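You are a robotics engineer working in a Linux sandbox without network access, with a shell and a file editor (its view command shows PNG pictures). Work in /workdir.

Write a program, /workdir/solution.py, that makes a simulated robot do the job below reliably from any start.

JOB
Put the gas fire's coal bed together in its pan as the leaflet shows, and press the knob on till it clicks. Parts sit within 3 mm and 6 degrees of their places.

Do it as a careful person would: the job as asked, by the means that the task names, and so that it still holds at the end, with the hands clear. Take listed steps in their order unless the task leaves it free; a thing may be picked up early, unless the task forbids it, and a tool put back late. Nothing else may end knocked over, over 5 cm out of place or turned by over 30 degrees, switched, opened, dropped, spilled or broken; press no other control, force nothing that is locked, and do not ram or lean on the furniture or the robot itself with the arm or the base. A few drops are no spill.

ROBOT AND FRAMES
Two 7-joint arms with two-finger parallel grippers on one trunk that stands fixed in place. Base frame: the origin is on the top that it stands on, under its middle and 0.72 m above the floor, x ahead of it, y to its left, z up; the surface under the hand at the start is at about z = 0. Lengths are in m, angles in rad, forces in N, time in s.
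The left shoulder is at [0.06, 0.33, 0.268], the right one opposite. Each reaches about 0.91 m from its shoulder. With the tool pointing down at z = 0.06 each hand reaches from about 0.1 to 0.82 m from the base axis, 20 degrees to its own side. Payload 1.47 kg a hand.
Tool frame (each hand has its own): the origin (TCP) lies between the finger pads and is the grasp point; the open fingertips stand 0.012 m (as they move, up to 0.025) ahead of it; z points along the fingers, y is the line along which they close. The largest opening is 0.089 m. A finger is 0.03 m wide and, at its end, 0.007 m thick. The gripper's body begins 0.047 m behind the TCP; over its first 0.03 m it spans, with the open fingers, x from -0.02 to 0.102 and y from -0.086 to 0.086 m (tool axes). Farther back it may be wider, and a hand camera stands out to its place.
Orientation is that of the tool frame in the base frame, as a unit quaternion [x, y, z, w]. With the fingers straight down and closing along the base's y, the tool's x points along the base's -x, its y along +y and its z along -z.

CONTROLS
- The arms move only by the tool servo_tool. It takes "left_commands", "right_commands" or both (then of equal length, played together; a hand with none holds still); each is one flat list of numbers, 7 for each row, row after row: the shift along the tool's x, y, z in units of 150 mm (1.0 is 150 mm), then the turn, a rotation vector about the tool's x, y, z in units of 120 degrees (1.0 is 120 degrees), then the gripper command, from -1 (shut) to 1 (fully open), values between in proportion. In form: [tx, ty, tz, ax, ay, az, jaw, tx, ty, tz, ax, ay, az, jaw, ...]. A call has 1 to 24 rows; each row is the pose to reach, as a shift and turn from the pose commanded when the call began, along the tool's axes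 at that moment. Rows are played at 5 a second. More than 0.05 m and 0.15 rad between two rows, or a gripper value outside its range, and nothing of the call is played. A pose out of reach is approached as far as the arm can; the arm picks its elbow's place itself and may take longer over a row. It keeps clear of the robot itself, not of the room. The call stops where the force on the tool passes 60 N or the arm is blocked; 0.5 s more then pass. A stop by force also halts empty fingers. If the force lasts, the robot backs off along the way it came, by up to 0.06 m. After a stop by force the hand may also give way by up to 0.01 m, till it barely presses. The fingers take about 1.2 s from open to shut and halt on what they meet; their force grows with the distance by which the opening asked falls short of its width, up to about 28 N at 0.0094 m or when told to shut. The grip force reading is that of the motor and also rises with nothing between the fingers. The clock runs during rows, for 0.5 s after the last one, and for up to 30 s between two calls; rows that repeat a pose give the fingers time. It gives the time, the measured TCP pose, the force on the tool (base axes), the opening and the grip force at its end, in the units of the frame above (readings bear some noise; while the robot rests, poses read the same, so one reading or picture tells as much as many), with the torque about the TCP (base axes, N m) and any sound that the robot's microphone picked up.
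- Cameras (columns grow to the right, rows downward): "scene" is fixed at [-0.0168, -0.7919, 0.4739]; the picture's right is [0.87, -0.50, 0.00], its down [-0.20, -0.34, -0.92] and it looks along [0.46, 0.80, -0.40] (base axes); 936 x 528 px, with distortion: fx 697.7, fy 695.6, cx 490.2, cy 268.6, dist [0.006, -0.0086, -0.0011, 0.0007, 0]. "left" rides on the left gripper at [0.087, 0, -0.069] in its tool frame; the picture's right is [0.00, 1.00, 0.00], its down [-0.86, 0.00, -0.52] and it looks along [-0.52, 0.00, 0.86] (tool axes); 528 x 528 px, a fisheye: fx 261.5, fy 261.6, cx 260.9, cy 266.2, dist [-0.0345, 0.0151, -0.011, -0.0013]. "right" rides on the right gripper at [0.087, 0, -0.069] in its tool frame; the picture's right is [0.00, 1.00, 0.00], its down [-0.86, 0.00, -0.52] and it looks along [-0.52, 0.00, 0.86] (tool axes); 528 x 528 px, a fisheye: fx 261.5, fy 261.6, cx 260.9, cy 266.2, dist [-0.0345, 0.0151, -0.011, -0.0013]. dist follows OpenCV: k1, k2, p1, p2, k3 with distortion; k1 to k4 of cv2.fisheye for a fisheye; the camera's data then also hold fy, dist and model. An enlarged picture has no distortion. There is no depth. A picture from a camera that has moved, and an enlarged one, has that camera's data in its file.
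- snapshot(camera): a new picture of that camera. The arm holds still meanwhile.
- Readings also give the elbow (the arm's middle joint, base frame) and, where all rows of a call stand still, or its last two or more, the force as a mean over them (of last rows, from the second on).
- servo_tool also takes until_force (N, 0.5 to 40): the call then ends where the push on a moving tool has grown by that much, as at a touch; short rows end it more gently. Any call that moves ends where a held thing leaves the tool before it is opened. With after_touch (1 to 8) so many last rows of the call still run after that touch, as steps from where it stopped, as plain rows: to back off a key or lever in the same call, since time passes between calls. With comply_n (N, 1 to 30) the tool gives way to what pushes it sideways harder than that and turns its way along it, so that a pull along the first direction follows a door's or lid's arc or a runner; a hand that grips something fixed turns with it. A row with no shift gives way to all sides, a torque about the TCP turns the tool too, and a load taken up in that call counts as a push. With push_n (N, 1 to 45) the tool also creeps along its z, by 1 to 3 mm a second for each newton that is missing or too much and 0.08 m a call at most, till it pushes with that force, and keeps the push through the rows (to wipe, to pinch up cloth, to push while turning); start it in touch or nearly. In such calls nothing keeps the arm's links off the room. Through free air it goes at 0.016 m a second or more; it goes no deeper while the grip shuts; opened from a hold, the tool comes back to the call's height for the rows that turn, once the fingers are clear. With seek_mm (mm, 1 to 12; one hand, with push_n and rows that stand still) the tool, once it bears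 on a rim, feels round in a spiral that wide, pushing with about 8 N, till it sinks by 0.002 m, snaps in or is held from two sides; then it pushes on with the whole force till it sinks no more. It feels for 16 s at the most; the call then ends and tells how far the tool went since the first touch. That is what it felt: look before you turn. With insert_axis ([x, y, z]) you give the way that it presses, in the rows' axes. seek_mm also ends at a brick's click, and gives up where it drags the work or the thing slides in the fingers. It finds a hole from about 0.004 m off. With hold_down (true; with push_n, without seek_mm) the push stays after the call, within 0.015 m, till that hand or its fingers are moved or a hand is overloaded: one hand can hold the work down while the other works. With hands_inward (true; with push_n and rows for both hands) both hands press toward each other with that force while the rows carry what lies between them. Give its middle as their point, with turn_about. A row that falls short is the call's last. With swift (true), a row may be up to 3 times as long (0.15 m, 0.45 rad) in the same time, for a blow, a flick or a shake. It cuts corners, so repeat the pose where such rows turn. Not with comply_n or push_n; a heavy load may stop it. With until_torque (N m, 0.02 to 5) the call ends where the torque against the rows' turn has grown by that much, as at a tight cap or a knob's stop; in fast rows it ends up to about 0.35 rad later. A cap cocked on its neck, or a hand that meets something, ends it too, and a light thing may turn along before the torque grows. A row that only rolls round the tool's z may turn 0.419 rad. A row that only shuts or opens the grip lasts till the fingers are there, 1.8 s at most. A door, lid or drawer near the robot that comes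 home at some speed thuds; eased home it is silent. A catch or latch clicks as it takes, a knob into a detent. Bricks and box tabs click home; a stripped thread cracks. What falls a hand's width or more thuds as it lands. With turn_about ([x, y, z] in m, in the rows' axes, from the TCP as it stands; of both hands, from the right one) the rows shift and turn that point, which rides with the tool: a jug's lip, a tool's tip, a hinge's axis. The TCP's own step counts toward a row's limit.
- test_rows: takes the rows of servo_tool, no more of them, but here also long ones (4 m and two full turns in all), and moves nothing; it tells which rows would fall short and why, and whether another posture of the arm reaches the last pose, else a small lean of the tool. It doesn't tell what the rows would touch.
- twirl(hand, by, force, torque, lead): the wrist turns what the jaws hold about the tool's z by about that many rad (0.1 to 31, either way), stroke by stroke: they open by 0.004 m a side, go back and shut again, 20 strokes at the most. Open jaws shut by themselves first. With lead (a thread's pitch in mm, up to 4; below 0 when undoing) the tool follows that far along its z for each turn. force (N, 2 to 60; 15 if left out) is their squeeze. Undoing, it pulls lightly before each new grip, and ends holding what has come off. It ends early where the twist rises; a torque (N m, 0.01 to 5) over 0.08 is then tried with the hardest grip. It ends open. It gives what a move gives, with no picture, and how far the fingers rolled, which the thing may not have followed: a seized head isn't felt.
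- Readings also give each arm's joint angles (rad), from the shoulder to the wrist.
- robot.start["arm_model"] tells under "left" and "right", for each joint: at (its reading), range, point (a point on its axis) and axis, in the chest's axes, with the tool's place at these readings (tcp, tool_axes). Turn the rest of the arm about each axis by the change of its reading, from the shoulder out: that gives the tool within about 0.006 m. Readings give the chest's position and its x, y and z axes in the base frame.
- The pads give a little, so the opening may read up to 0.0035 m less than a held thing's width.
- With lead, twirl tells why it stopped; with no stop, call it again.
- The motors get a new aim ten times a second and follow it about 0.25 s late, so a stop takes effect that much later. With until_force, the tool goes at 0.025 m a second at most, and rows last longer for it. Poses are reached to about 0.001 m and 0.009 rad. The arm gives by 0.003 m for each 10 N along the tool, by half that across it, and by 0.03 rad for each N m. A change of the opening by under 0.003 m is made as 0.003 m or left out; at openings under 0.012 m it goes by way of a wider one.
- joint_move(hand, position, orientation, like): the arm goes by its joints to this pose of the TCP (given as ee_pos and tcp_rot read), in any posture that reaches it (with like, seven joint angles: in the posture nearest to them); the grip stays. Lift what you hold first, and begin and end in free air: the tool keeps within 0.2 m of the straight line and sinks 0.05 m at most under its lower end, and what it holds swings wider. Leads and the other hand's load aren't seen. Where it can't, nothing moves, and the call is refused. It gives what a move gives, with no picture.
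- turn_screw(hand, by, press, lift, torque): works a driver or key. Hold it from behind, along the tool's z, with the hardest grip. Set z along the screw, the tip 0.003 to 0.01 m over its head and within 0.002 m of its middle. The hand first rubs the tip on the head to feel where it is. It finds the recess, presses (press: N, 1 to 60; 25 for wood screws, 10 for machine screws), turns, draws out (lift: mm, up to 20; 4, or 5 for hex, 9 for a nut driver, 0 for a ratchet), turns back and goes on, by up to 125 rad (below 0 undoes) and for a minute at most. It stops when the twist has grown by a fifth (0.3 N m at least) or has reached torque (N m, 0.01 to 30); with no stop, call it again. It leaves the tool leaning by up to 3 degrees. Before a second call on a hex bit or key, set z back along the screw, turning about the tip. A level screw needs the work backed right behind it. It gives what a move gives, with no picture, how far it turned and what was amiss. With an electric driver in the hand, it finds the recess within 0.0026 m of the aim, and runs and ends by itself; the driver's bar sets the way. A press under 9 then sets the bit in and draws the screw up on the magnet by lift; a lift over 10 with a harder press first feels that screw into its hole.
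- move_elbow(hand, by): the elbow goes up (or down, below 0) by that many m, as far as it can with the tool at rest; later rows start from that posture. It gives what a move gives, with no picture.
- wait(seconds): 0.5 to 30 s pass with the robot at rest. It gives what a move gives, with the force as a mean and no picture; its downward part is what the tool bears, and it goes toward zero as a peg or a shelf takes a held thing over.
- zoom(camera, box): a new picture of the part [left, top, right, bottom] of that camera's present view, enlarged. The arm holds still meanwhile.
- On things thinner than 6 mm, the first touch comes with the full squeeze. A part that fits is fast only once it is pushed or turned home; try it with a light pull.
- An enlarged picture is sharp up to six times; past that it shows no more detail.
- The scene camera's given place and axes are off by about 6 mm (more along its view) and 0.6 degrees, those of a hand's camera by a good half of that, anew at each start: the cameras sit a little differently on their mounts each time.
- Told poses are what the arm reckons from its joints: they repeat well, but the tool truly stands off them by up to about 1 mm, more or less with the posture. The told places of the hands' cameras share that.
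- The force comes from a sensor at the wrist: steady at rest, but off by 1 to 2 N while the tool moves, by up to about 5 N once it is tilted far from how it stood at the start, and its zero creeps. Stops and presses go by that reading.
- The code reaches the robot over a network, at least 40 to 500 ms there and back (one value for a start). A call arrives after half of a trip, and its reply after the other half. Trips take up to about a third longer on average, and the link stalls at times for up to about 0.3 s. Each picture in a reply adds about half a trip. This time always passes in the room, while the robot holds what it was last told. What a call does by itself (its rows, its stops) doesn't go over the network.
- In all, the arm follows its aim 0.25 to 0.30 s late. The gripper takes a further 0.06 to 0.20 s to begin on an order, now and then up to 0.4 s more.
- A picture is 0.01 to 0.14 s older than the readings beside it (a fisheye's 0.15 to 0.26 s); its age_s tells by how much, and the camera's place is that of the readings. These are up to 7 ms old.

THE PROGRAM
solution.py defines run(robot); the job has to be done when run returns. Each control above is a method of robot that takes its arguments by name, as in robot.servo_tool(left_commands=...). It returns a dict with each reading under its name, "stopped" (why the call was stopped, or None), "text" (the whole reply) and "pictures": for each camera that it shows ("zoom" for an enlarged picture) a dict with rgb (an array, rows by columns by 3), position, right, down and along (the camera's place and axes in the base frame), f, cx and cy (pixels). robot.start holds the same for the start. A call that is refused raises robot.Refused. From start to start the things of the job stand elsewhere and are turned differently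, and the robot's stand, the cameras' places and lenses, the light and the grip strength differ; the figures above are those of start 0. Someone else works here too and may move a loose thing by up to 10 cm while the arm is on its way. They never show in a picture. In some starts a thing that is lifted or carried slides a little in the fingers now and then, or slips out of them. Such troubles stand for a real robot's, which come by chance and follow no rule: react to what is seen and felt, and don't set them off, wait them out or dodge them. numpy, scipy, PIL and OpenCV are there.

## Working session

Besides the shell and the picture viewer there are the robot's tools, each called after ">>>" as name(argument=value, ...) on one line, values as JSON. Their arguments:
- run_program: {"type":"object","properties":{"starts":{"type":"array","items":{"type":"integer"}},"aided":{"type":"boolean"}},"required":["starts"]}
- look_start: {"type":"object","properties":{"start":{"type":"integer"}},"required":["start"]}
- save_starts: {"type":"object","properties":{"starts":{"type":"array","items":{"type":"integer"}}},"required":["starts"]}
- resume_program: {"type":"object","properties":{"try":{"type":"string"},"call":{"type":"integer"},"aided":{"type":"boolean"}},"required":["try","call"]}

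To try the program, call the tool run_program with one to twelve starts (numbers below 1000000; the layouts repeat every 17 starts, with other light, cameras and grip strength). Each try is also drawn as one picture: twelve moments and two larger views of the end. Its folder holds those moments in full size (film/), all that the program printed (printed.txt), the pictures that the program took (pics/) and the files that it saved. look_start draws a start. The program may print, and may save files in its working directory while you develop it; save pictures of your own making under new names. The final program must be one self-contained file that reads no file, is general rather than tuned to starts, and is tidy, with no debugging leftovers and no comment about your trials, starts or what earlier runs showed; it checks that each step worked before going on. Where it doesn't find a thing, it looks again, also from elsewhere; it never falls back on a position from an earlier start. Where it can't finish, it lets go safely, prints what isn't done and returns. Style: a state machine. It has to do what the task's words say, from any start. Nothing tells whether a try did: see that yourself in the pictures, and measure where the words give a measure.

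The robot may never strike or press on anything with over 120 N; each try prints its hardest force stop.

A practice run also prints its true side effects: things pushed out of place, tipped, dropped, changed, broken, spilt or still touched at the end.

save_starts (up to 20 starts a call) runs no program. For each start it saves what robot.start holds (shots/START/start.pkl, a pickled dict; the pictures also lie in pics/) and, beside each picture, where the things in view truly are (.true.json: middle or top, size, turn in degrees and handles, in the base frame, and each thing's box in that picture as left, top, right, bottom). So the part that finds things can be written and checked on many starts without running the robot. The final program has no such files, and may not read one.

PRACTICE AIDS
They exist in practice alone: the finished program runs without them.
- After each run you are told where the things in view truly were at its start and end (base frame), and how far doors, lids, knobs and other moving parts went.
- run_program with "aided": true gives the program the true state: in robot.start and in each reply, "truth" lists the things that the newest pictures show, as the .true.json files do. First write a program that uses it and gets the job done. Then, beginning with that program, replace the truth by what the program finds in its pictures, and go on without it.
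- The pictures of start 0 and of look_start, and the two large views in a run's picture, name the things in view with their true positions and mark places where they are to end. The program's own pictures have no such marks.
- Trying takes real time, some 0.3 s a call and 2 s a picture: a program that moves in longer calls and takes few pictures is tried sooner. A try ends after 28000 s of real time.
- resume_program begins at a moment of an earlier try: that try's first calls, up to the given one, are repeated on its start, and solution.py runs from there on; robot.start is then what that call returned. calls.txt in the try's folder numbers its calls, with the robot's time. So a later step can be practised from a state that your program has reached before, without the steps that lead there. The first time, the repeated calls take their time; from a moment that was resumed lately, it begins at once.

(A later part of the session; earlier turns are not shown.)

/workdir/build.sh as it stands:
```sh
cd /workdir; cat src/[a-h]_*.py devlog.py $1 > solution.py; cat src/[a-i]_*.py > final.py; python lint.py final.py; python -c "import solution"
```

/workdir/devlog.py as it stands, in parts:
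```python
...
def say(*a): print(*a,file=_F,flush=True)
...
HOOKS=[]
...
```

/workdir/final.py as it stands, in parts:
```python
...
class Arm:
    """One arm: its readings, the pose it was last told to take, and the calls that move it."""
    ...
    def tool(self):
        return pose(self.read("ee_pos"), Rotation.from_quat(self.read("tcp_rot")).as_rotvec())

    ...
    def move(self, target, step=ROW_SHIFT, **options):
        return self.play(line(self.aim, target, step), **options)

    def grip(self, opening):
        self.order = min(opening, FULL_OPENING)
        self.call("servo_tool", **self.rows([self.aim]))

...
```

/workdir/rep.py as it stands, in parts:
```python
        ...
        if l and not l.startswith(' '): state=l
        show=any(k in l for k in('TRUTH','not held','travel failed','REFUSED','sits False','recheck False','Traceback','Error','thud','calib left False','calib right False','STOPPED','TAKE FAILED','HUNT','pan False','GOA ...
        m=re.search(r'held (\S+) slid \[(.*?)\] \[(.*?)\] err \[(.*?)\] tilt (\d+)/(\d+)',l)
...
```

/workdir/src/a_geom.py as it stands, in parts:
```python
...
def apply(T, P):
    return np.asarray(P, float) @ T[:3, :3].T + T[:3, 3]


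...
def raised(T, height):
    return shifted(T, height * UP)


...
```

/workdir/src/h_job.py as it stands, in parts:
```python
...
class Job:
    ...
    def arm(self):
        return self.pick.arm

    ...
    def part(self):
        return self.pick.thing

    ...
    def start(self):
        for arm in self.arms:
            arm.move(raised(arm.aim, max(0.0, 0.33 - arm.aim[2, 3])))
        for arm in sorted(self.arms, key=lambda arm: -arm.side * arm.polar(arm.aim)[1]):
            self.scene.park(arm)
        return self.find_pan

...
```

```bash
cd /workdir && grep -l "not held\|lost" runs/*/dev.txt runs/*/printed.txt 2>/dev/null; grep -h -B4 -A3 "not held" runs/01[2-8]*/dev.txt | cut -c1-170 | head -80
```

```text
runs/013_start115/dev.txt
runs/013_start116/dev.txt
runs/014_start115/dev.txt
runs/014_start117/dev.txt
runs/014_start118/dev.txt
runs/014_start119/dev.txt
runs/014_start120/dev.txt
runs/014_start121/dev.txt
runs/014_start122/dev.txt
runs/014_start123/dev.txt
runs/014_start124/dev.txt
runs/014_start125/dev.txt
runs/014_start126/dev.txt
runs/014_start127/dev.txt
runs/018_start118/dev.txt
runs/019_start118/dev.txt
runs/012_start105/printed.txt
    held 0.88 slid [-1.2  0.1  1.7] [ 0.4 -0.7  0.1] err [-0.1  0.8 -1.6] tilt 1/1 dyaw 1
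carry side cheek call 217 t 363 cpu 51
      STOPPED call 219 stopped in row 5 (left hand): the held thing left the tool; the commanded pose is now the measured o
      travel failed left [ 0.42 -1.09  0.2  -0.   -0.    0.66] [ 0.39 -0.53  0.14 -0.   -0.01  0.42] call 219
    not held 0.0
lost side cheek call 221 t 367 cpu 51
look_again side cheek call 223 t 370 cpu 51
    guesses side cheek 2 [(0.28, [303, -150, 47]), (0.28, [297, -146, 46])]
--
    recheck True err [0.2 1.2 0.8] tilt 0/0 dyaw 0
grasp brass fret call 220 t 412 cpu 53
    recheck True err [0.2 1.  0.2] tilt 0/0 dyaw 0
      STOPPED call 226 stopped in row 3 (left hand): the held thing left the tool; the commanded pose is now the measured o
    not held 0.0
lost brass fret call 228 t 424 cpu 53
look_again brass fret call 230 t 428 cpu 53
    guesses brass fret 2 [(0.64, [387, -87, 36]), (0.46, [390, -68, 35]), (0.38, [392, -57, 35])]
--
carry moulded coal call 344 t 584 cpu 56
align moulded coal call 347 t 592 cpu 57
    held 0.81 slid [ 1.7 -1.3 -2.1] [-0.4 -0.6 -2.6] err [ 0.7  0.6 -1.7] tilt 1/1 dyaw 2
    held 0.74 slid [ 3.1 -0.7 -2.9] [-0.3 -1.7 -2.2] err [-0.3  0.3 -0.7] tilt 1/7 dyaw 1
    not held 0.0543
lost moulded coal call 355 t 600 cpu 57
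look_again moulded coal call 357 t 605 cpu 57
    guesses moulded coal 2 [(0.5, [529, -132, 13])]
--
    recheck True err [-0.1  0.3 -0.2] tilt 0/0 dyaw 0
grasp burner plaque call 94 t 201 cpu 49
    recheck True err [-0.5  0.2 -0.6] tilt 0/0 dyaw 0
      STOPPED call 100 stopped in row 3 (left hand): the held thing left the tool; the commanded pose is now the measured o
    not held 0.0
lost burner plaque call 102 t 211 cpu 49
look_again burner plaque call 104 t 215 cpu 49
    guesses burner plaque 2 [(0.85, [345, 278, 14]), (0.63, [422, 268, 17]), (0.63, [369, 275, 17])]
--
    recheck True err [0.6 0.7 0.5] tilt 0/0 dyaw -0
grasp burner plaque call 133 t 250 cpu 50
    recheck True err [ 0.2  0.3 -0.2] tilt 0/0 dyaw 0
      STOPPED call 139 stopped in row 2 (left hand): the held thing left the tool; the commanded pose is now the measured o
    not held 0.0
lost burner plaque call 141 t 260 cpu 50
look_again burner plaque call 143 t 263 cpu 50
    guesses burner plaque 2 [(0.85, [285, 281, 13]), (0.61, [262, 284, 13]), (0.6, [347, 274, 13])]
--
    held 0.94 slid [-2.   0.1  1.7] [-0.2  0.1 -0.2] err [-3.2 -1.7 -2.1] tilt 90/0 dyaw -0
carry coal support call 291 t 462 cpu 62
      STOPPED call 293 stopped in row 4 (left hand): the held thing left the tool; the commanded pose is now the measured o
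      travel failed left [ 0.34  0.78  0.19 -0.   -0.   -0.18] [ 0.39 -0.87  0.2  -0.7  -0.36  0.21] call 293
    not held 0.0
    GOAL hand 42.0 yaw -34 tilt 47
lost coal support call 295 t 467 cpu 63
    TRUTH [([0.336, 0.595, 0.016], [0.2, 0.05, 0.05], 36.0, 0)]
```

```bash
cd /workdir && cat > drop.py <<'E'

SALT,CHANCE=1,dict(plaque=0.3,support=0.3,cheek=0.3,fret=0.45,coal=0.2,knob=0.45)
_D={}
def _drop_hook(job,name,state):
    if "rng" not in _D:
        _D.update(rng=np.random.default_rng([SALT]+[abs(int(x*1e4)) for x in job.robot.start["left_ee_pos"]+job.robot.start["right_ee_pos"]]),done=set(),share=None)
        play=Arm.play
        def dropping(arm,poses,**k):
            if _D["share"] is None or not arm.load: return play(arm,poses,**k)
            share,_D["share"]=_D["share"],None
            play(arm,poses[:max(1,round(share*len(poses)))],**k)
            say("    DROP",arm.load.kind.name,"share %.2f"%share,"at",(apply(arm.tool@arm.in_hand,arm.load.kind.middle)*1000).round(),"call",job.robot.n)
            arm.grip(arm.opening+0.007); arm.move(raised(arm.aim,0.03)); arm.grip(0.0); return False
        Arm.play=dropping
    if name=="lift" and state.__name__=="carry" and job.step is not None and job.step not in _D["done"]:
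        _D["done"].add(job.step); u,share=_D["rng"].uniform(size=2)
        if u<CHANCE[job.part.kind.name.split()[-1]]: _D["share"]=share
HOOKS.append(_drop_hook)
E
sed -i "s/'step None'))/'step None','DROP','push 45'))/" rep.py; sh build.sh drop.py
```

```text
(no output)
```

>>> run_program(starts=[128,131,140,141,142,143,144,146], aided=true)

```text
start 128: the program ran to its end; ended at 834 s after 463 calls; force stops 0; side effects: none; picture: runs/025_start128/film.png
truly, at the start (base frame, m): burner pan middle [0.295, 0.32, 0.027], turned -66.0 degrees; burner plaque middle [0.164, 0.521, 0.011], turned 13.0 degrees; coal support middle [0.091, 0.615, 0.023], turned -12.0 degrees; moulded coal middle [0.422, 0.108, 0.019], turned -66.0 degrees; moulded coal middle [0.452, 0.021, 0.019], turned -12.0 degrees; moulded coal middle [0.542, -0.074, 0.019], turned 100.0 degrees; side cheek middle [0.144, -0.073, 0.056], turned -97.0 degrees; side cheek middle [0.137, -0.133, 0.056], turned -97.0 degrees; brass fret middle [0.361, -0.019, 0.042], turned -70.0 degrees; valve knob middle [0.111, 0.416, 0.009], turned -153.0 degrees; fret stand middle [0.361, -0.019, 0.009], turned -70.0 degrees; verandah post middle [0.166, 0.885, 0.077], turned -77.0 degrees; short pine tree middle [0.242, 0.887, 0.073], turned -77.0 degrees; verandah post middle [0.15, 0.954, 0.077], turned -77.0 degrees; gas fire leaflet middle [0.529, 0.353, 0.13], turned -79.0 degrees; fretwork beam middle [0.087, 0.939, 0.028], turned -77.0 degrees
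truly, at the end (base frame, m): burner pan middle [0.295, 0.32, 0.027], turned -66.0 degrees; burner plaque middle [0.291, 0.285, 0.035], turned -66.0 degrees; coal support middle [0.346, 0.309, 0.047], turned 114.0 degrees; moulded coal middle [0.422, 0.108, 0.019], turned -66.0 degrees; moulded coal middle [0.452, 0.021, 0.019], turned -12.0 degrees; moulded coal middle [0.589, 0.011, 0.019], turned 101.0 degrees; side cheek middle [-0.049, 0.089, 0.005], turned 159.0 degrees; side cheek middle [0.273, 0.41, 0.066], turned -66.0 degrees; brass fret middle [0.361, -0.019, 0.042], turned -70.0 degrees; valve knob middle [0.111, 0.416, 0.009], turned -153.0 degrees; cedar slat middle [0.416, -0.565, 0.074], turned -77.0 degrees; cedar slat middle [0.459, -0.555, 0.074], turned -77.0 degrees; cedar slat middle [0.503, -0.545, 0.074], turned -77.0 degrees; short pine tree middle [0.242, 0.887, 0.073], turned -77.0 degrees; verandah post middle [0.166, 0.885, 0.077], turned -77.0 degrees; cedar slat middle [0.547, -0.535, 0.074], turned -77.0 degrees
Not finished: there is no way to take the side cheek to its place. Not in place: side cheek, brass fret, moulded coal, moulded coal, moulded coal, valve knob. The knob has not clicked on.

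start 131: the program ran to its end; ended at 3503 s after 1901 calls; force stops 0; side effects: none; picture: runs/025_start131/film.png
truly, at the start (base frame, m): burner pan middle [0.335, 0.28, 0.02], turned -99.0 degrees; burner plaque middle [0.248, 0.502, 0.004], turned 6.0 degrees; coal support middle [0.266, 0.573, 0.016], turned 1.0 degrees; moulded coal middle [0.473, 0.027, 0.012], turned -79.0 degrees; moulded coal middle [0.437, -0.044, 0.012], turned 9.0 degrees; moulded coal middle [0.482, -0.123, 0.012], turned 32.0 degrees; side cheek middle [0.122, -0.158, 0.049], turned -83.0 degrees; side cheek middle [0.129, -0.217, 0.049], turned -83.0 degrees; brass fret middle [0.358, -0.111, 0.035], turned -81.0 degrees; valve knob middle [0.103, 0.409, 0.002], turned 158.0 degrees; verandah post middle [0.292, 0.857, 0.07], turned -86.0 degrees; fretwork beam middle [0.221, 0.922, 0.021], turned -86.0 degrees; verandah post middle [0.286, 0.927, 0.07], turned -86.0 degrees; fret stand middle [0.358, -0.111, 0.002], turned -81.0 degrees; short pine tree middle [0.367, 0.847, 0.066], turned -86.0 degrees; post rack middle [0.296, 0.927, 0.004], turned -86.0 degrees
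truly, at the end (base frame, m): burner pan middle [0.336, 0.28, 0.02], turned -99.0 degrees; burner plaque middle [0.314, 0.252, 0.028], turned -99.0 degrees; coal support middle [0.372, 0.243, 0.04], turned -99.0 degrees; moulded coal middle [0.456, 0.301, 0.012], turned -142.0 degrees; moulded coal middle [0.382, 0.305, 0.078], turned -100.0 degrees; moulded coal middle [0.372, 0.243, 0.078], turned -96.0 degrees; side cheek middle [0.365, 0.368, 0.059], turned -99.0 degrees; side cheek middle [0.328, 0.127, 0.059], turned -99.0 degrees; brass fret middle [0.266, 0.26, 0.045], turned 81.0 degrees; valve knob middle [0.103, 0.409, 0.002], turned 158.0 degrees; cedar slat middle [0.326, -0.615, 0.067], turned -86.0 degrees; cedar slat middle [0.371, -0.611, 0.067], turned -86.0 degrees; cedar slat middle [0.416, -0.608, 0.067], turned -86.0 degrees; cedar slat middle [0.461, -0.605, 0.067], turned -86.0 degrees; slat rack middle [0.416, -0.608, 0.005], turned -86.0 degrees; cedar slat middle [0.506, -0.601, 0.067], turned -86.0 degrees
Not finished: there is no way to take the moulded coal to its place. Not in place: moulded coal, valve knob. The knob has not clicked on.

start 140: the program ran to its end; ended at 1347 s after 812 calls; force stops 0; side effects: none; picture: runs/025_start140/film.png
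truly, at the start (base frame, m): burner pan middle [0.441, 0.219, 0.025], turned -98.0 degrees; burner plaque middle [0.335, 0.487, 0.009], turned -11.0 degrees; coal support middle [0.449, 0.573, 0.021], turned -23.0 degrees; moulded coal middle [0.46, -0.018, 0.017], turned -100.0 degrees; moulded coal middle [0.455, -0.082, 0.017], turned -8.0 degrees; moulded coal middle [0.596, -0.106, 0.017], turned 44.0 degrees; side cheek middle [0.172, -0.07, 0.054], turned -84.0 degrees; side cheek middle [0.178, -0.13, 0.054], turned -84.0 degrees; brass fret middle [0.371, -0.113, 0.041], turned -98.0 degrees; valve knob middle [0.264, 0.323, 0.007], turned 137.0 degrees; gas fire leaflet middle [0.661, 0.227, 0.129], turned -97.0 degrees; fret stand middle [0.371, -0.113, 0.007], turned -98.0 degrees
truly, at the end (base frame, m): burner pan middle [0.44, 0.219, 0.025], turned -98.0 degrees; burner plaque middle [0.418, 0.192, 0.033], turned -98.0 degrees; coal support middle [0.477, 0.183, 0.045], turned -98.0 degrees; moulded coal middle [0.468, 0.12, 0.083], turned -99.0 degrees; moulded coal middle [0.476, 0.182, 0.083], turned -98.0 degrees; moulded coal middle [0.486, 0.246, 0.083], turned -98.0 degrees; side cheek middle [0.469, 0.308, 0.064], turned -98.0 degrees; side cheek middle [0.434, 0.067, 0.064], turned -98.0 degrees; brass fret middle [0.37, 0.199, 0.051], turned -98.0 degrees; valve knob middle [0.416, 0.372, 0.051], turned 105.0 degrees; cedar slat middle [0.225, -0.643, 0.073], turned -99.0 degrees; cedar slat middle [0.269, -0.65, 0.073], turned -99.0 degrees; cedar slat middle [0.313, -0.657, 0.073], turned -99.0 degrees; cedar slat middle [0.358, -0.663, 0.073], turned -99.0 degrees; cedar slat middle [0.402, -0.67, 0.073], turned -99.0 degrees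; slat rack middle [0.313, -0.657, 0.01], turned -99.0 degrees
The coal bed is laid and the knob has clicked on.

start 141: the program ran to its end; ended at 677 s after 374 calls; force stops 0; side effects: none; picture: runs/025_start141/film.png
truly, at the start (base frame, m): burner pan middle [0.426, -0.137, 0.02], turned -89.0 degrees; burner plaque middle [0.312, 0.112, 0.004], turned -9.0 degrees; coal support middle [0.253, 0.221, 0.016], turned -22.0 degrees; moulded coal middle [0.536, -0.374, 0.012], turned -83.0 degrees; moulded coal middle [0.465, -0.432, 0.012], turned -6.0 degrees; moulded coal middle [0.484, -0.534, 0.012], turned 27.0 degrees; side cheek middle [0.226, -0.52, 0.049], turned -86.0 degrees; side cheek middle [0.231, -0.58, 0.049], turned -86.0 degrees; brass fret middle [0.366, -0.482, 0.035], turned -96.0 degrees; valve knob middle [0.219, 0.0, 0.002], turned -167.0 degrees; gas fire leaflet middle [0.647, -0.104, 0.123], turned -94.0 degrees; fret stand middle [0.366, -0.482, 0.002], turned -96.0 degrees; cheek rack middle [0.228, -0.55, 0.002], turned -86.0 degrees
truly, at the end (base frame, m): burner pan middle [0.426, -0.137, 0.02], turned -89.0 degrees; burner plaque middle [0.409, -0.168, 0.028], turned -89.0 degrees; coal support middle [0.468, -0.167, 0.04], turned -89.0 degrees; moulded coal middle [0.536, -0.374, 0.012], turned -83.0 degrees; moulded coal middle [0.465, -0.432, 0.012], turned -6.0 degrees; moulded coal middle [0.484, -0.534, 0.012], turned 27.0 degrees; side cheek middle [0.286, -0.318, 0.015], turned -13.0 degrees; side cheek middle [0.441, -0.045, 0.059], turned -89.0 degrees; brass fret middle [0.366, -0.482, 0.035], turned -96.0 degrees; valve knob middle [0.219, 0.0, 0.002], turned -167.0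 degrees; cheek rack middle [0.228, -0.55, 0.002], turned -86.0 degrees; fretwork beam middle [0.382, 0.542, 0.021], turned -94.0 degrees; verandah post middle [0.447, 0.538, 0.07], turned -94.0 degrees; verandah post middle [0.443, 0.468, 0.07], turned -94.0 degrees; fret stand middle [0.366, -0.482, 0.002], turned -96.0 degrees; post rack middle [0.457, 0.537, 0.004], turned -94.0 degrees
Not finished: there is no way to take the side cheek to its place. Not in place: side cheek, brass fret, moulded coal, moulded coal, moulded coal, valve knob. The knob has not clicked on.

start 142: the program ran to its end; ended at 774 s after 513 calls; force stops 0; side effects: none; picture: runs/025_start142/film.png
truly, at the start (base frame, m): burner pan middle [0.37, 0.088, 0.022], turned -96.0 degrees; burner plaque middle [0.344, 0.307, 0.006], turned -3.0 degrees; coal support middle [0.242, 0.411, 0.018], turned 18.0 degrees; moulded coal middle [0.535, -0.18, 0.015], turned -111.0 degrees; moulded coal middle [0.455, -0.177, 0.015], turned -13.0 degrees; moulded coal middle [0.462, -0.274, 0.015], turned 23.0 degrees; side cheek middle [0.235, -0.418, 0.051], turned -118.0 degrees; side cheek middle [0.206, -0.471, 0.051], turned -118.0 degrees; brass fret middle [0.373, -0.275, 0.038], turned -90.0 degrees; valve knob middle [0.134, 0.161, 0.004], turned 169.0 degrees; gas fire leaflet middle [0.64, 0.08, 0.126], turned -92.0 degrees; fret stand middle [0.373, -0.275, 0.004], turned -90.0 degrees; cheek rack middle [0.22, -0.444, 0.004], turned -118.0 degrees
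truly, at the end (base frame, m): burner pan middle [0.37, 0.088, 0.022], turned -96.0 degrees; burner plaque middle [0.35, 0.06, 0.03], turned -96.0 degrees; coal support middle [0.409, 0.054, 0.042], turned -96.0 degrees; moulded coal middle [0.416, 0.117, 0.081], turned -96.0 degrees; moulded coal middle [0.408, 0.054, 0.081], turned -97.0 degrees; moulded coal middle [0.402, -0.009, 0.081], turned -96.0 degrees; side cheek middle [0.396, 0.178, 0.061], turned -96.0 degrees; side cheek middle [0.371, -0.064, 0.061], turned -96.0 degrees; brass fret middle [0.302, 0.065, 0.048], turned -96.0 degrees; valve knob middle [0.341, 0.24, 0.048], turned -156.0 degrees; verandah post middle [0.419, 0.66, 0.072], turned -92.0 degrees; cedar slat middle [0.294, -0.807, 0.07], turned -92.0 degrees; cheek rack middle [0.22, -0.444, 0.004], turned -118.0 degrees; verandah post middle [0.421, 0.73, 0.072], turned -92.0 degrees; cedar slat middle [0.339, -0.808, 0.07], turned -92.0 degrees; short pine tree middle [0.493, 0.643, 0.069], turned -92.0 degrees
The coal bed is laid and the knob has clicked on.

start 143: the program ran to its end; ended at 1618 s after 886 calls; force stops 0; side effects: none; picture: runs/025_start143/film.png
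truly, at the start (base frame, m): burner pan middle [0.355, 0.042, 0.029], turned -96.0 degrees; burner plaque middle [0.344, 0.278, 0.013], turned -6.0 degrees; coal support middle [0.371, 0.398, 0.025], turned -4.0 degrees; moulded coal middle [0.459, -0.227, 0.021], turned -98.0 degrees; moulded coal middle [0.543, -0.255, 0.021], turned -61.0 degrees; moulded coal middle [0.47, -0.412, 0.021], turned 70.0 degrees; side cheek middle [0.188, -0.396, 0.058], turned -101.0 degrees; side cheek middle [0.176, -0.455, 0.058], turned -101.0 degrees; brass fret middle [0.357, -0.278, 0.044], turned -96.0 degrees; valve knob middle [0.169, 0.119, 0.011], turned 143.0 degrees; fret stand middle [0.357, -0.278, 0.011], turned -96.0 degrees; gas fire leaflet middle [0.605, 0.027, 0.132], turned -89.0 degrees; cheek rack middle [0.182, -0.426, 0.011], turned -101.0 degrees
truly, at the end (base frame, m): burner pan middle [0.355, 0.042, 0.029], turned -96.0 degrees; burner plaque middle [0.334, 0.013, 0.037], turned -96.0 degrees; coal support middle [0.394, 0.007, 0.049], turned -96.0 degrees; moulded coal middle [0.394, 0.006, 0.087], turned -96.0 degrees; moulded coal middle [0.387, -0.057, 0.091], turned 4.0 degrees; moulded coal middle [0.401, 0.07, 0.087], turned -96.0 degrees; side cheek middle [0.38, 0.132, 0.068], turned -96.0 degrees; side cheek middle [0.355, -0.111, 0.068], turned -96.0 degrees; brass fret middle [0.286, 0.019, 0.054], turned -96.0 degrees; valve knob middle [0.326, 0.194, 0.055], turned -57.0 degrees; cedar slat middle [0.217, -0.824, 0.076], turned -97.0 degrees; cedar slat middle [0.262, -0.829, 0.076], turned -97.0 degrees; cheek rack middle [0.182, -0.426, 0.011], turned -101.0 degrees; verandah post middle [0.475, 0.625, 0.079], turned -97.0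 degrees; cedar slat middle [0.306, -0.835, 0.076], turned -97.0 degrees; fretwork beam middle [0.42, 0.703, 0.03], turned -97.0 degrees
The coal bed is laid and the knob has clicked on.

start 144: the program ran to its end; ended at 1136 s after 650 calls; force stops 0; side effects: none; picture: runs/025_start144/film.png
truly, at the start (base frame, m): burner pan middle [0.367, 0.107, 0.025], turned -79.0 degrees; burner plaque middle [0.328, 0.331, 0.009], turned 5.0 degrees; coal support middle [0.278, 0.42, 0.021], turned 23.0 degrees; moulded coal middle [0.472, -0.107, 0.017], turned -79.0 degrees; moulded coal middle [0.471, -0.18, 0.017], turned -14.0 degrees; moulded coal middle [0.554, -0.308, 0.017], turned 84.0 degrees; side cheek middle [0.237, -0.281, 0.054], turned -102.0 degrees; side cheek middle [0.225, -0.339, 0.054], turned -102.0 degrees; brass fret middle [0.393, -0.221, 0.04], turned -88.0 degrees; valve knob middle [0.096, 0.172, 0.007], turned 161.0 degrees; fret stand middle [0.393, -0.221, 0.007], turned -88.0 degrees; gas fire leaflet middle [0.595, 0.045, 0.128], turned -82.0 degrees; cheek rack middle [0.231, -0.31, 0.007], turned -102.0 degrees
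truly, at the end (base frame, m): burner pan middle [0.367, 0.107, 0.025], turned -79.0 degrees; burner plaque middle [0.356, 0.073, 0.033], turned -79.0 degrees; coal support middle [0.414, 0.085, 0.045], turned -79.0 degrees; moulded coal middle [0.495, 0.005, 0.024], turned -8.0 degrees; moulded coal middle [0.414, 0.086, 0.083], turned -78.0 degrees; moulded coal middle [0.402, 0.147, 0.083], turned -77.0 degrees; side cheek middle [0.413, -0.039, 0.064], turned -79.0 degrees; side cheek middle [0.365, 0.2, 0.064], turned -79.0 degrees; brass fret middle [0.308, 0.065, 0.05], turned -79.0 degrees; valve knob middle [0.096, 0.172, 0.007], turned 161.0 degrees; verandah post middle [0.28, 0.684, 0.075], turned -83.0 degrees; verandah post middle [0.271, 0.754, 0.075], turned -83.0 degrees; fretwork beam middle [0.207, 0.745, 0.026], turned -83.0 degrees; cedar slat middle [0.397, -0.783, 0.072], turned -83.0 degrees; post rack middle [0.281, 0.755, 0.009], turned -83.0 degrees; cedar slat middle [0.442, -0.777, 0.072], turned -83.0 degrees
Not finished: there is no way to take the moulded coal to its place. Not in place: moulded coal, valve knob. The knob has not clicked on.

start 146: the program ran to its end; ended at 896 s after 511 calls; force stops 0; side effects: none; picture: runs/025_start146/film.png
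truly, at the start (base frame, m): burner pan middle [0.392, 0.278, 0.02], turned -91.0 degrees; burner plaque middle [0.413, 0.51, 0.004], turned -1.0 degrees; coal support middle [0.392, 0.611, 0.016], turned -13.0 degrees; moulded coal middle [0.54, 0.039, 0.012], turned -107.0 degrees; moulded coal middle [0.589, -0.067, 0.012], turned 11.0 degrees; moulded coal middle [0.497, -0.197, 0.012], turned 35.0 degrees; side cheek middle [0.246, -0.058, 0.049], turned -82.0 degrees; side cheek middle [0.254, -0.117, 0.049], turned -82.0 degrees; brass fret middle [0.386, -0.095, 0.035], turned -94.0 degrees; valve knob middle [0.173, 0.389, 0.002], turned 151.0 degrees; fret stand middle [0.386, -0.095, 0.002], turned -94.0 degrees; verandah post middle [0.483, 0.853, 0.07], turned -95.0 degrees; gas fire leaflet middle [0.623, 0.291, 0.123], turned -95.0 degrees; fretwork beam middle [0.425, 0.928, 0.021], turned -95.0 degrees; cheek rack middle [0.25, -0.088, 0.002], turned -82.0 degrees; verandah post middle [0.489, 0.923, 0.07], turned -95.0 degrees
truly, at the end (base frame, m): burner pan middle [0.392, 0.278, 0.02], turned -91.0 degrees; burner plaque middle [0.374, 0.249, 0.028], turned -91.0 degrees; coal support middle [0.433, 0.248, 0.04], turned -91.0 degrees; moulded coal middle [0.496, 0.161, 0.011], turned 43.0 degrees; moulded coal middle [0.435, 0.313, 0.078], turned -89.0 degrees; moulded coal middle [0.433, 0.248, 0.078], turned -94.0 degrees; side cheek middle [0.411, 0.37, 0.059], turned -91.0 degrees; side cheek middle [0.405, 0.126, 0.059], turned -92.0 degrees; brass fret middle [0.325, 0.25, 0.045], turned -91.0 degrees; valve knob middle [0.173, 0.389, 0.002], turned 151.0 degrees; cedar slat middle [0.282, -0.605, 0.067], turned -95.0 degrees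; cedar slat middle [0.326, -0.609, 0.067], turned -95.0 degrees; cedar slat middle [0.371, -0.613, 0.067], turned -95.0 degrees; cedar slat middle [0.416, -0.617, 0.067], turned -95.0 degrees; cedar slat middle [0.461, -0.621, 0.067], turned -95.0 degrees; slat rack middle [0.371, -0.613, 0.005], turned -95.0 degrees
Not finished: there is no way to take the moulded coal to its place. Not in place: moulded coal, valve knob. The knob has not clicked on.
```

```bash
cd /workdir; for d in runs/025*; do echo == $d; grep "DROP\|^END\|push" $d/dev.txt | sed 's/elbows.*)}//' | cut -c1-230; done
```

```text
== runs/025_start128
    DROP coal support share 0.79 at [338. 399. 110.] call 229
    DROP side cheek share 0.63 at [336. 273. 164.] call 317
END there is no way to take the side cheek to its place calls 463 pics 91 t 760 cpu 376  {'grasp': 5, 'insert': 3, 'lost': 2, 'look_again': 2}
== runs/025_start131
    DROP side cheek share 0.17 at [ 152. -198.  132.] call 273
    DROP brass fret share 0.46 at [367.  74. 174.] call 432
    DROP moulded coal share 0.51 at [430. 107. 168.] call 1565
    DROP moulded coal share 0.67 at [470. 262. 207.] call 1641
END there is no way to take the moulded coal to its place calls 1901 pics 404 t 3502 cpu 645  {'grasp': 20, 'insert': 26, 'lost': 4, 'look_again': 10, 'locate': 9, 'hand_over': 28, 'set_down': 7}
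== runs/025_start140
    DROP burner plaque share 0.11 at [333. 484.  96.] call 181
    DROP coal support share 0.23 at [472. 525. 109.] call 260
    DROP side cheek share 0.66 at [371.  30. 165.] call 407
    DROP moulded coal share 0.29 at [460. -16. 174.] call 619
      push 45 left [0.4183, 0.3718, 0.0863] [1.0, 0.001, 0.002, -0.003] [-0.2, 0.4, 45.2]
      push 1 left [0.4086, 0.3706, 0.0868] [1.0, 0.002, -0.012, 0.001] [-0.8, 0.7, 2.6]
END ok calls 812 pics 168 t 1347 cpu 217  {'grasp': 17, 'insert': 9, 'lost': 4, 'look_again': 4, 'locate': 4, 'press': 1}
== runs/025_start141
    DROP coal support share 0.01 at [265. 214.  72.] call 191
    DROP side cheek share 0.38 at [ 355. -443.  158.] call 292
END there is no way to take the side cheek to its place calls 374 pics 75 t 677 cpu 169  {'grasp': 5, 'insert': 6, 'lost': 2, 'look_again': 2}
== runs/025_start142
      push 45 left [0.3418, 0.2385, 0.0835] [0.991, -0.131, 0.0, -0.003] [0.2, 0.0, 45.4]
      push 1 left [0.3336, 0.2417, 0.0841] [0.991, -0.13, -0.014, -0.005] [-0.7, 0.3, 2.7]
END ok calls 513 pics 100 t 774 cpu 127  {'grasp': 9, 'insert': 9, 'press': 1}
== runs/025_start143
    DROP side cheek share 0.30 at [ 280. -444.  166.] call 252
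    DROP moulded coal share 0.88 at [387. -57. 180.] call 562
    DROP valve knob share 0.39 at [223. 121. 155.] call 721
      push 45 left [0.3252, 0.193, 0.0899] [0.966, -0.26, -0.001, -0.001] [-0.3, -1.8, 44.3]
      push 1 left [0.3172, 0.1976, 0.0904] [0.965, -0.261, -0.012, -0.001] [0.1, 0.0, 0.2]
END ok calls 886 pics 187 t 1618 cpu 259  {'grasp': 14, 'insert': 12, 'lost': 3, 'look_again': 3, 'locate': 2, 'hand_over': 5, 'set_down': 1, 'press': 1}
== runs/025_start144
    DROP coal support share 0.38 at [378. 355. 109.] call 197
    DROP side cheek share 0.15 at [ 275. -273.  163.] call 287
    DROP moulded coal share 0.89 at [428.  22. 145.] call 580
END there is no way to take the moulded coal to its place calls 650 pics 133 t 1136 cpu 245  {'grasp': 11, 'insert': 7, 'lost': 3, 'look_again': 4, 'locate': 1, 'hand_over': 1}
== runs/025_start146
    DROP moulded coal share 0.53 at [505. 139. 319.] call 372
END there is no way to take the moulded coal to its place calls 511 pics 103 t 896 cpu 236  {'grasp': 9, 'insert': 7, 'lost': 1, 'look_again': 2, 'locate': 1}
```

```bash
cd /workdir && ls && wc -l src/*.py && python rep.py 025 | head -120
```

```text
aided1.py
b1.txt
b2.txt
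bench.py
build.sh
cal1.pkl
cal1.py
cal2.py
cal3.py
cal4.py
cal5.py
coal1.py
coal2.py
coal_22.pkl
coal_23.pkl
coal_24.pkl
coal_25.pkl
coal_26.pkl
coal_27.pkl
coal_28.pkl
coal_29.pkl
coal_30.pkl
coal_31.pkl
coal_32.pkl
coal_33.pkl
coal_34.pkl
coal_35.pkl
coal_36.pkl
coal_37.pkl
coal_38.pkl
coal_39.pkl
coal_40.pkl
coal_41.pkl
coal_42.pkl
coal_43.pkl
coalsil.pkl
col.py
dev.py
dev.txt
devlog.py
drop.py
ed.py
exp1.py
exp2.py
exp3.py
exp_head.py
explib.py
final.py
fing.py
layouts.pkl
leaf1.py
lint.py
lsheet.py
mont.py
mountR.pkl
mounts.pkl
paints.pkl
pics
plan_dev.py
reach.py
rel.pkl
rep.py
runs
sheet.py
shots
solution.py
src
src_v1
start0
t1.py
t10.py
t11.py
t12.py
t13.py
t14.py
t15.py
t16.py
t17.py
t18.py
t19.py
t2.py
t20.py
t21.py
t22.py
t23.py
t24.py
t25.py
t26.py
t27.py
t28.py
t29.py
t3.py
t30.py
t4.py
t5.py
t6.py
t7.py
t8.py
t9.py
tab.py
v
  159 src/a_geom.py
  300 src/b_kit.py
  181 src/c_view.py
  284 src/d_find.py
  175 src/e_arm.py
  260 src/f_plan.py
  309 src/g_scene.py
  404 src/h_job.py
    4 src/i_run.py
 2076 total
== 025_start128 END there is no way to take the side cheek to its place calls 463 pics 91 t 760 cpu 376  {'grasp': 5, 'insert': 3, 'lost': 2, 'look_again': 2}
   calibrate call 36 | travel failed right [0.36 0.75 0.34 0. 0. 1.3 ] [ 0.61 1.37 0.24 -0.3 0.05 -1.67] call 44
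   take_stock call 70 | closer cheek rack 0.57 at [ 141. -103. 7.] lean 0 err [-0.3 0.1 -1.6] tilt 0/0 dyaw -0 call 78
   take_stock call 70 | closer side cheek 0.58 at [144. -73. 54.] lean 0 err [ 0.2 0.2 -1.6] tilt 0/0 dyaw -0 call 90
   take_stock call 70 | closer moulded coal 0.25 at [542. -74. 17.] lean 0 err [-46.7 -85.4 -1.5] tilt 0/0 dyaw -2 call 126
   take_stock call 70 | closer moulded coal 0.39 at [168. 597. 17.] lean 0 err [-254.4 488.7 -1.5] tilt 0/0 dyaw -14 call 140
   take_stock call 70 | closer moulded coal 0.36 at [121. 377. -2.] lean 54 err [-301.2 268.9 -20.9] tilt 54/0 dyaw -74 call 157
   take_stock call 70 | HUNT moulded coal moulded coal 0.91 at [589. 11. 17.] lean 0 err [ 0.5 0.1 -1.5] tilt 0/0 dyaw -1
   carry coal support | DROP coal support share 0.79 at [338. 399. 110.] call 229
   carry coal support | travel failed left [ 0.29 0.25 0.17 0. -0. -0.56] [ 0.29 -0.07 0.11 0. 0. -1.08] call 232
   carry coal support | not held 0.0
   lost coal support | TRUTH [([0.322, 0.395, 0.057], [0.2, 0.05, 0.05], 144.0, 0)]
   look_again coal supp | closer coal support 0.74 at [322. 394. 54.] lean 1 err [-0.1 -0.8 -2.8] tilt 1/0 dyaw -1 call 260
   look_again coal supp | HUNT coal support coal support 0.74 at [322. 394. 54.] lean 1 err [-0.1 -0.8 -2.8] tilt 1/0 dyaw -1
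   carry side cheek | DROP side cheek share 0.63 at [336. 273. 164.] call 317
   carry side cheek | travel failed left [ 0.31 -0.16 0.24 -0. 0. 0.4 ] [ 0.26 0.37 0.15 -0.01 0. 0.05] call 320
   carry side cheek | not held 0.0
   lost side cheek | TRUTH [([-0.049, 0.089, 0.005], [0.014, 0.104, 0.1], 159.0, 90), ([0.137, -0.133, 0.056], [0.014, 0.104, 0.1], -97.0, 0)]
   look_again side chee | closer side cheek 0.35 at [403. 148. 87.] lean 100 err [266.4 280.7 30.7] tilt 100/0 dyaw 18 call 348
   look_again side chee | closer side cheek 0.41 at [290. 351. 28.] lean 2 err [339.2 262. 22.7] tilt 2/90 dyaw -136 call 361
   look_again side chee | closer side cheek 0.28 at [393. 153. 123.] lean 56 err [255.6 285.6 67.1] tilt 56/0 dyaw -159 call 373
   look_again side chee | travel failed left [ 0.36 -0.75 0.34 -0. -0. -1.3 ] [ 0.21 -1.7 0.17 0. 0. -0.92] call 385
   look_again side chee | travel failed left [ 0.36 -0.75 0.34 -0. -0. -1.3 ] [ 0.29 -2.14 0.17 0. 0. 2.14] call 385
   look_again side chee | travel failed left [ 0.36 -0.75 0.34 -0. -0. -1.3 ] [ 0.21 -1.7 0.23 0. 0. -0.92] call 385
   look_again side chee | travel failed right [ 0.3 -1. 0.34 0. 0. -0. ] [ 0.44 1.93 0.17 0. 0. -1.93] call 388
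   look_again side chee | travel failed right [ 0.3 -1. 0.34 0. 0. -0. ] [ 0.5 1.94 0.15 -0.19 0.23 -2.46] call 393
   look_again side chee | travel failed right [ 0.3 -1. 0.34 0. 0. -0. ] [ 0.44 1.93 0.23 0. 0. -1.93] call 393
   look_again side chee | travel failed right [ 0.3 -1. 0.34 0. 0. -0. ] [ 0.4 2.04 0.15 -0.3 -0.02 -1.52] call 393
   look_again side chee | travel failed right [ 0.3 -1. 0.34 0. 0. -0. ] [ 0.34 2.03 0.2 -0.25 -0.17 -0.98] call 394
   look_again side chee | travel failed right [ 0.3 -1. 0.34 0. 0. -0. ] [ 0.4 2.08 0.2 -0.3 -0. -1.56] call 394
   look_again side chee | travel failed left [0.3 1. 0.34 0. 0. 0. ] [ 0.29 -2.14 0.17 0. 0. 2.14] call 394
   look_again side chee | travel failed left [0.3 1. 0.34 0. 0. 0. ] [ 0.29 -2.14 0.23 0. 0. 2.14] call 394
   look_again side chee | travel failed left [0.3 1. 0.34 0. 0. 0. ] [ 0.35 -2.11 0.15 0.15 0.26 2.64] call 395
   look_again side chee | closer side cheek 0.67 at [-27. 83. 31.] lean 84 err [21.8 -6.3 25.8] tilt 84/90 dyaw 137 call 395
   look_again side chee | HUNT side cheek side cheek 0.67 at [-27. 83. 31.] lean 84 err [21.8 -6.3 25.8] tilt 84/90 dyaw 137
== 025_start131 END there is no way to take the moulded coal to its place calls 1901 pics 404 t 3502 cpu 645  {'grasp': 20, 'insert': 26, 'lost': 4, 'look_again': 10, 'locate': 9, 'hand_over': 28, 'set_down
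   calibrate call 35 | travel failed right [0.36 0.75 0.34 0. 0. 1.3 ] [ 0.62 1.31 0.23 -0.29 0.05 -1.68] call 44
   take_stock call 69 | travel failed right [0.17 0.34 0.16 0.23 0.19 2.28] [ 0.17 1.73 0.16 -0.23 0.19 -2.25] call 98
   take_stock call 69 | travel failed right [0.17 0.34 0.16 0.23 0.19 2.28] [ 0.18 1.8 0.22 -0.22 0.21 -2.33] call 98
   insert coal support | -> release miss 3
   carry side cheek | DROP side cheek share 0.17 at [ 152. -198. 132.] call 273
   carry side cheek | travel failed right [ 0.19 0.81 0.21 0.17 0.2 -0.69] [ 0.54 0.98 0.14 0.23 0.11 -1.14] call 276
   carry side cheek | not held 0.0
   lost side cheek | TRUTH [([0.365, 0.368, 0.059], [0.014, 0.104, 0.1], -99.0, 0), ([0.288, -0.172, 0.043], [0.014, 0.104, 0.1], -80.0, 90)]
   look_again side chee | closer side cheek 0.76 at [ 288. -172. 41.] lean 90 err [ 0.1 0. -1.8] tilt 90/90 dyaw -0 call 305
   look_again side chee | HUNT side cheek side cheek 0.76 at [ 288. -172. 41.] lean 90 err [ 0.1 0. -1.8] tilt 90/90 dyaw -0
   lift side cheek | held 0.92 slid [-3.6 -0.4 -1.7] [-0.5 2.8 0.3] err [1.6 0.2 0.5] tilt 87/90 dyaw -1
   carry side cheek | GOAL hand 39.1 yaw -81 tilt 44
   insert side cheek | -> release miss 5
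   check side cheek | travel failed right [ 0.54 0.99 0.17 -0.01 -0.01 1.99] [0.57 0.93 0.17 0. 0. 2.21] call 407
   carry brass fret | DROP brass fret share 0.46 at [367. 74. 174.] call 432
   carry brass fret | travel failed left [ 0.41 -0.73 0.24 0.13 0.13 -0.83] [ 0.22 -0.42 0.12 0.19 0.05 -1.3 ] call 435
   carry brass fret | not held 0.0
   lost brass fret | TRUTH [([0.257, 0.017, 0.01], [0.25, 0.01, 0.073], -28.0, 92)]
   look_again brass fre | closer brass fret 0.87 at [256. 17. 10.] lean 93 err [-1.1 0.2 0.3] tilt 93/92 dyaw -0 call 463
   look_again brass fre | HUNT brass fret brass fret 0.87 at [256. 17. 10.] lean 93 err [-1.1 0.2 0.3] tilt 93/92 dyaw -0
   carry brass fret | GOAL hand 39.0 yaw -90 tilt 46
   hand_over brass fret | TAKE FAILED left 0.0299
   carry brass fret | GOAL hand 38.9 yaw -89 tilt 46
   hand_over brass fret | TAKE FAILED left 0.0299
   carry brass fret | GOAL hand 39.0 yaw -90 tilt 46
   hand_over brass fret | TAKE FAILED left 0.0299
   carry brass fret | GOAL hand 39.0 yaw -90 tilt 46
   hand_over brass fret | TAKE FAILED left 0.0299
   carry brass fret | GOAL table 160.4 yaw -51 tilt 30
   locate brass fret | closer brass fret 0.43 at [181. -13. 3.] lean 14 err [ -5.4 -16.5 7.2] tilt 14/90 dyaw -1 call 594
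   locate brass fret | TRUTH [([0.186, 0.003, -0.004], [0.25, 0.01, 0.073], -149.0, 90)]
   look_again brass fre | closer brass fret 0.79 at [186. 3. -6.] lean 90 err [-0.4 0. -1.5] tilt 90/90 dyaw -1 call 618
   look_again brass fre | HUNT brass fret brass fret 0.79 at [186. 3. -6.] lean 90 err [-0.4 0. -1.5] tilt 90/90 dyaw -1
   carry brass fret | GOAL hand 38.9 yaw -89 tilt 47
   hand_over brass fret | TAKE FAILED left 0.0299
   carry brass fret | GOAL hand 39.0 yaw -90 tilt 46
   hand_over brass fret | TAKE FAILED left 0.0299
   carry brass fret | GOAL hand 39.0 yaw -90 tilt 46
   hand_over brass fret | TAKE FAILED left 0.0299
   carry brass fret | GOAL hand 39.0 yaw -90 tilt 46
   hand_over brass fret | TAKE FAILED left 0.0299
   carry brass fret | GOAL table 160.4 yaw -51 tilt 30
   locate brass fret | closer brass fret 0.40 at [240. 22. 20.] lean 14 err [55. 18.7 24. ] tilt 14/90 dyaw -0 call 744
   locate brass fret | TRUTH [([0.185, 0.003, -0.004], [0.25, 0.01, 0.073], -150.0, 90)]
   look_again brass fre | closer brass fret 0.83 at [185. 3. -6.] lean 90 err [ 0.1 0.4 -1.5] tilt 90/90 dyaw -1 call 768
   look_again brass fre | HUNT brass fret brass fret 0.83 at [185. 3. -6.] lean 90 err [ 0.1 0.4 -1.5] tilt 90/90 dyaw -1
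   carry brass fret | GOAL hand 38.8 yaw -89 tilt 47
   hand_over brass fret | TAKE FAILED left 0.0299
   carry brass fret | GOAL hand 38.9 yaw -89 tilt 46
   hand_over brass fret | TAKE FAILED left 0.0299
   carry brass fret | GOAL hand 38.9 yaw -89 tilt 46
   hand_over brass fret | TAKE FAILED left 0.0299
   carry brass fret | GOAL hand 38.9 yaw -89 tilt 46
   hand_over brass fret | TAKE FAILED left 0.0299
   carry brass fret | GOAL table 160.4 yaw -51 tilt 30
   locate brass fret | closer brass fret 0.39 at [238. 22. 14.] lean 13 err [53.7 18.7 18. ] tilt 13/90 dyaw 0 call 894
   locate brass fret | TRUTH [([0.184, 0.003, -0.004], [0.25, 0.01, 0.073], -150.0, 90)]
   look_again brass fre | closer brass fret 0.84 at [184. 3. -6.] lean 90 err [-0.4 0.4 -1.5] tilt 90/90 dyaw 0 call 918
   look_again brass fre | HUNT brass fret brass fret 0.84 at [184. 3. -6.] lean 90 err [-0.4 0.4 -1.5] tilt 90/90 dyaw 0
   carry brass fret | GOAL hand 38.8 yaw -89 tilt 47
   hand_over brass fret | TAKE FAILED left 0.0299
   carry brass fret | GOAL hand 38.9 yaw -89 tilt 46
   hand_over brass fret | TAKE FAILED left 0.0299
   carry brass fret | GOAL hand 38.9 yaw -89 tilt 46
   hand_over brass fret | TAKE FAILED left 0.0299
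   carry brass fret | GOAL hand 38.9 yaw -89 tilt 46
   hand_over brass fret | TAKE FAILED left 0.0299
   carry brass fret | GOAL table 160.5 yaw -51 tilt 30
   locate brass fret | closer brass fret 0.43 at [224. 13. 10.] lean 13 err [39.1 9.9 13.9] tilt 13/90 dyaw 0 call 1044
   locate brass fret | TRUTH [([0.185, 0.003, -0.004], [0.25, 0.01, 0.073], -150.0, 90)]
   look_again brass fre | closer brass fret 0.83 at [184. 3. -6.] lean 90 err [-0.6 -0.2 -1.5] tilt 90/90 dyaw 0 call 1068
   look_again brass fre | HUNT brass fret brass fret 0.83 at [184. 3. -6.] lean 90 err [-0.6 -0.2 -1.5] tilt 90/90 dyaw 0
   carry brass fret | GOAL hand 38.8 yaw -89 tilt 47
   hand_over brass fret | TAKE FAILED left 0.0299
   carry brass fret | GOAL hand 38.9 yaw -89 tilt 46
   hand_over brass fret | TAKE FAILED left 0.0299
   carry brass fret | GOAL hand 38.9 yaw -89 tilt 46
   hand_over brass fret | TAKE FAILED left 0.0299
   carry brass fret | GOAL hand 38.9 yaw -89 tilt 46
   hand_over brass fret | TAKE FAILED left 0.0299
   carry brass fret | GOAL table 160.4 yaw -51 tilt 30
   locate brass fret | closer brass fret 0.45 at [252. 26. 9.] lean 14 err [66.6 25. 12.5] tilt 14/90 dyaw -1 call 1194
   locate brass fret | TRUTH [([0.185, 0.001, -0.004], [0.25, 0.01, 0.073], -150.0, 90)]
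   look_again brass fre | closer brass fret 0.84 at [185. 2. -6.] lean 90 err [-0.1 0.6 -1.5] tilt 90/90 dyaw -0 call 1218Traceback (most recent call last):
  File "/workdir/rep.py", line 17, in <module>
    if show: print('  ',' '.join(state.split()[:3])[:20],'|',re.sub(r'np.float64|array|  +',' ',l.strip())[:160])
             ~~~~~^^^^^^^^^^^^^^^^^^^^^^^^^^^^^^^^^^^^^^^^^^^^^^^^^^^^^^^^^^^^^^^^^^^^^^^^^^^^^^^^^^^^^^^^^^^^^^^
BrokenPipeError: [Errno 32] Broken pipe
```

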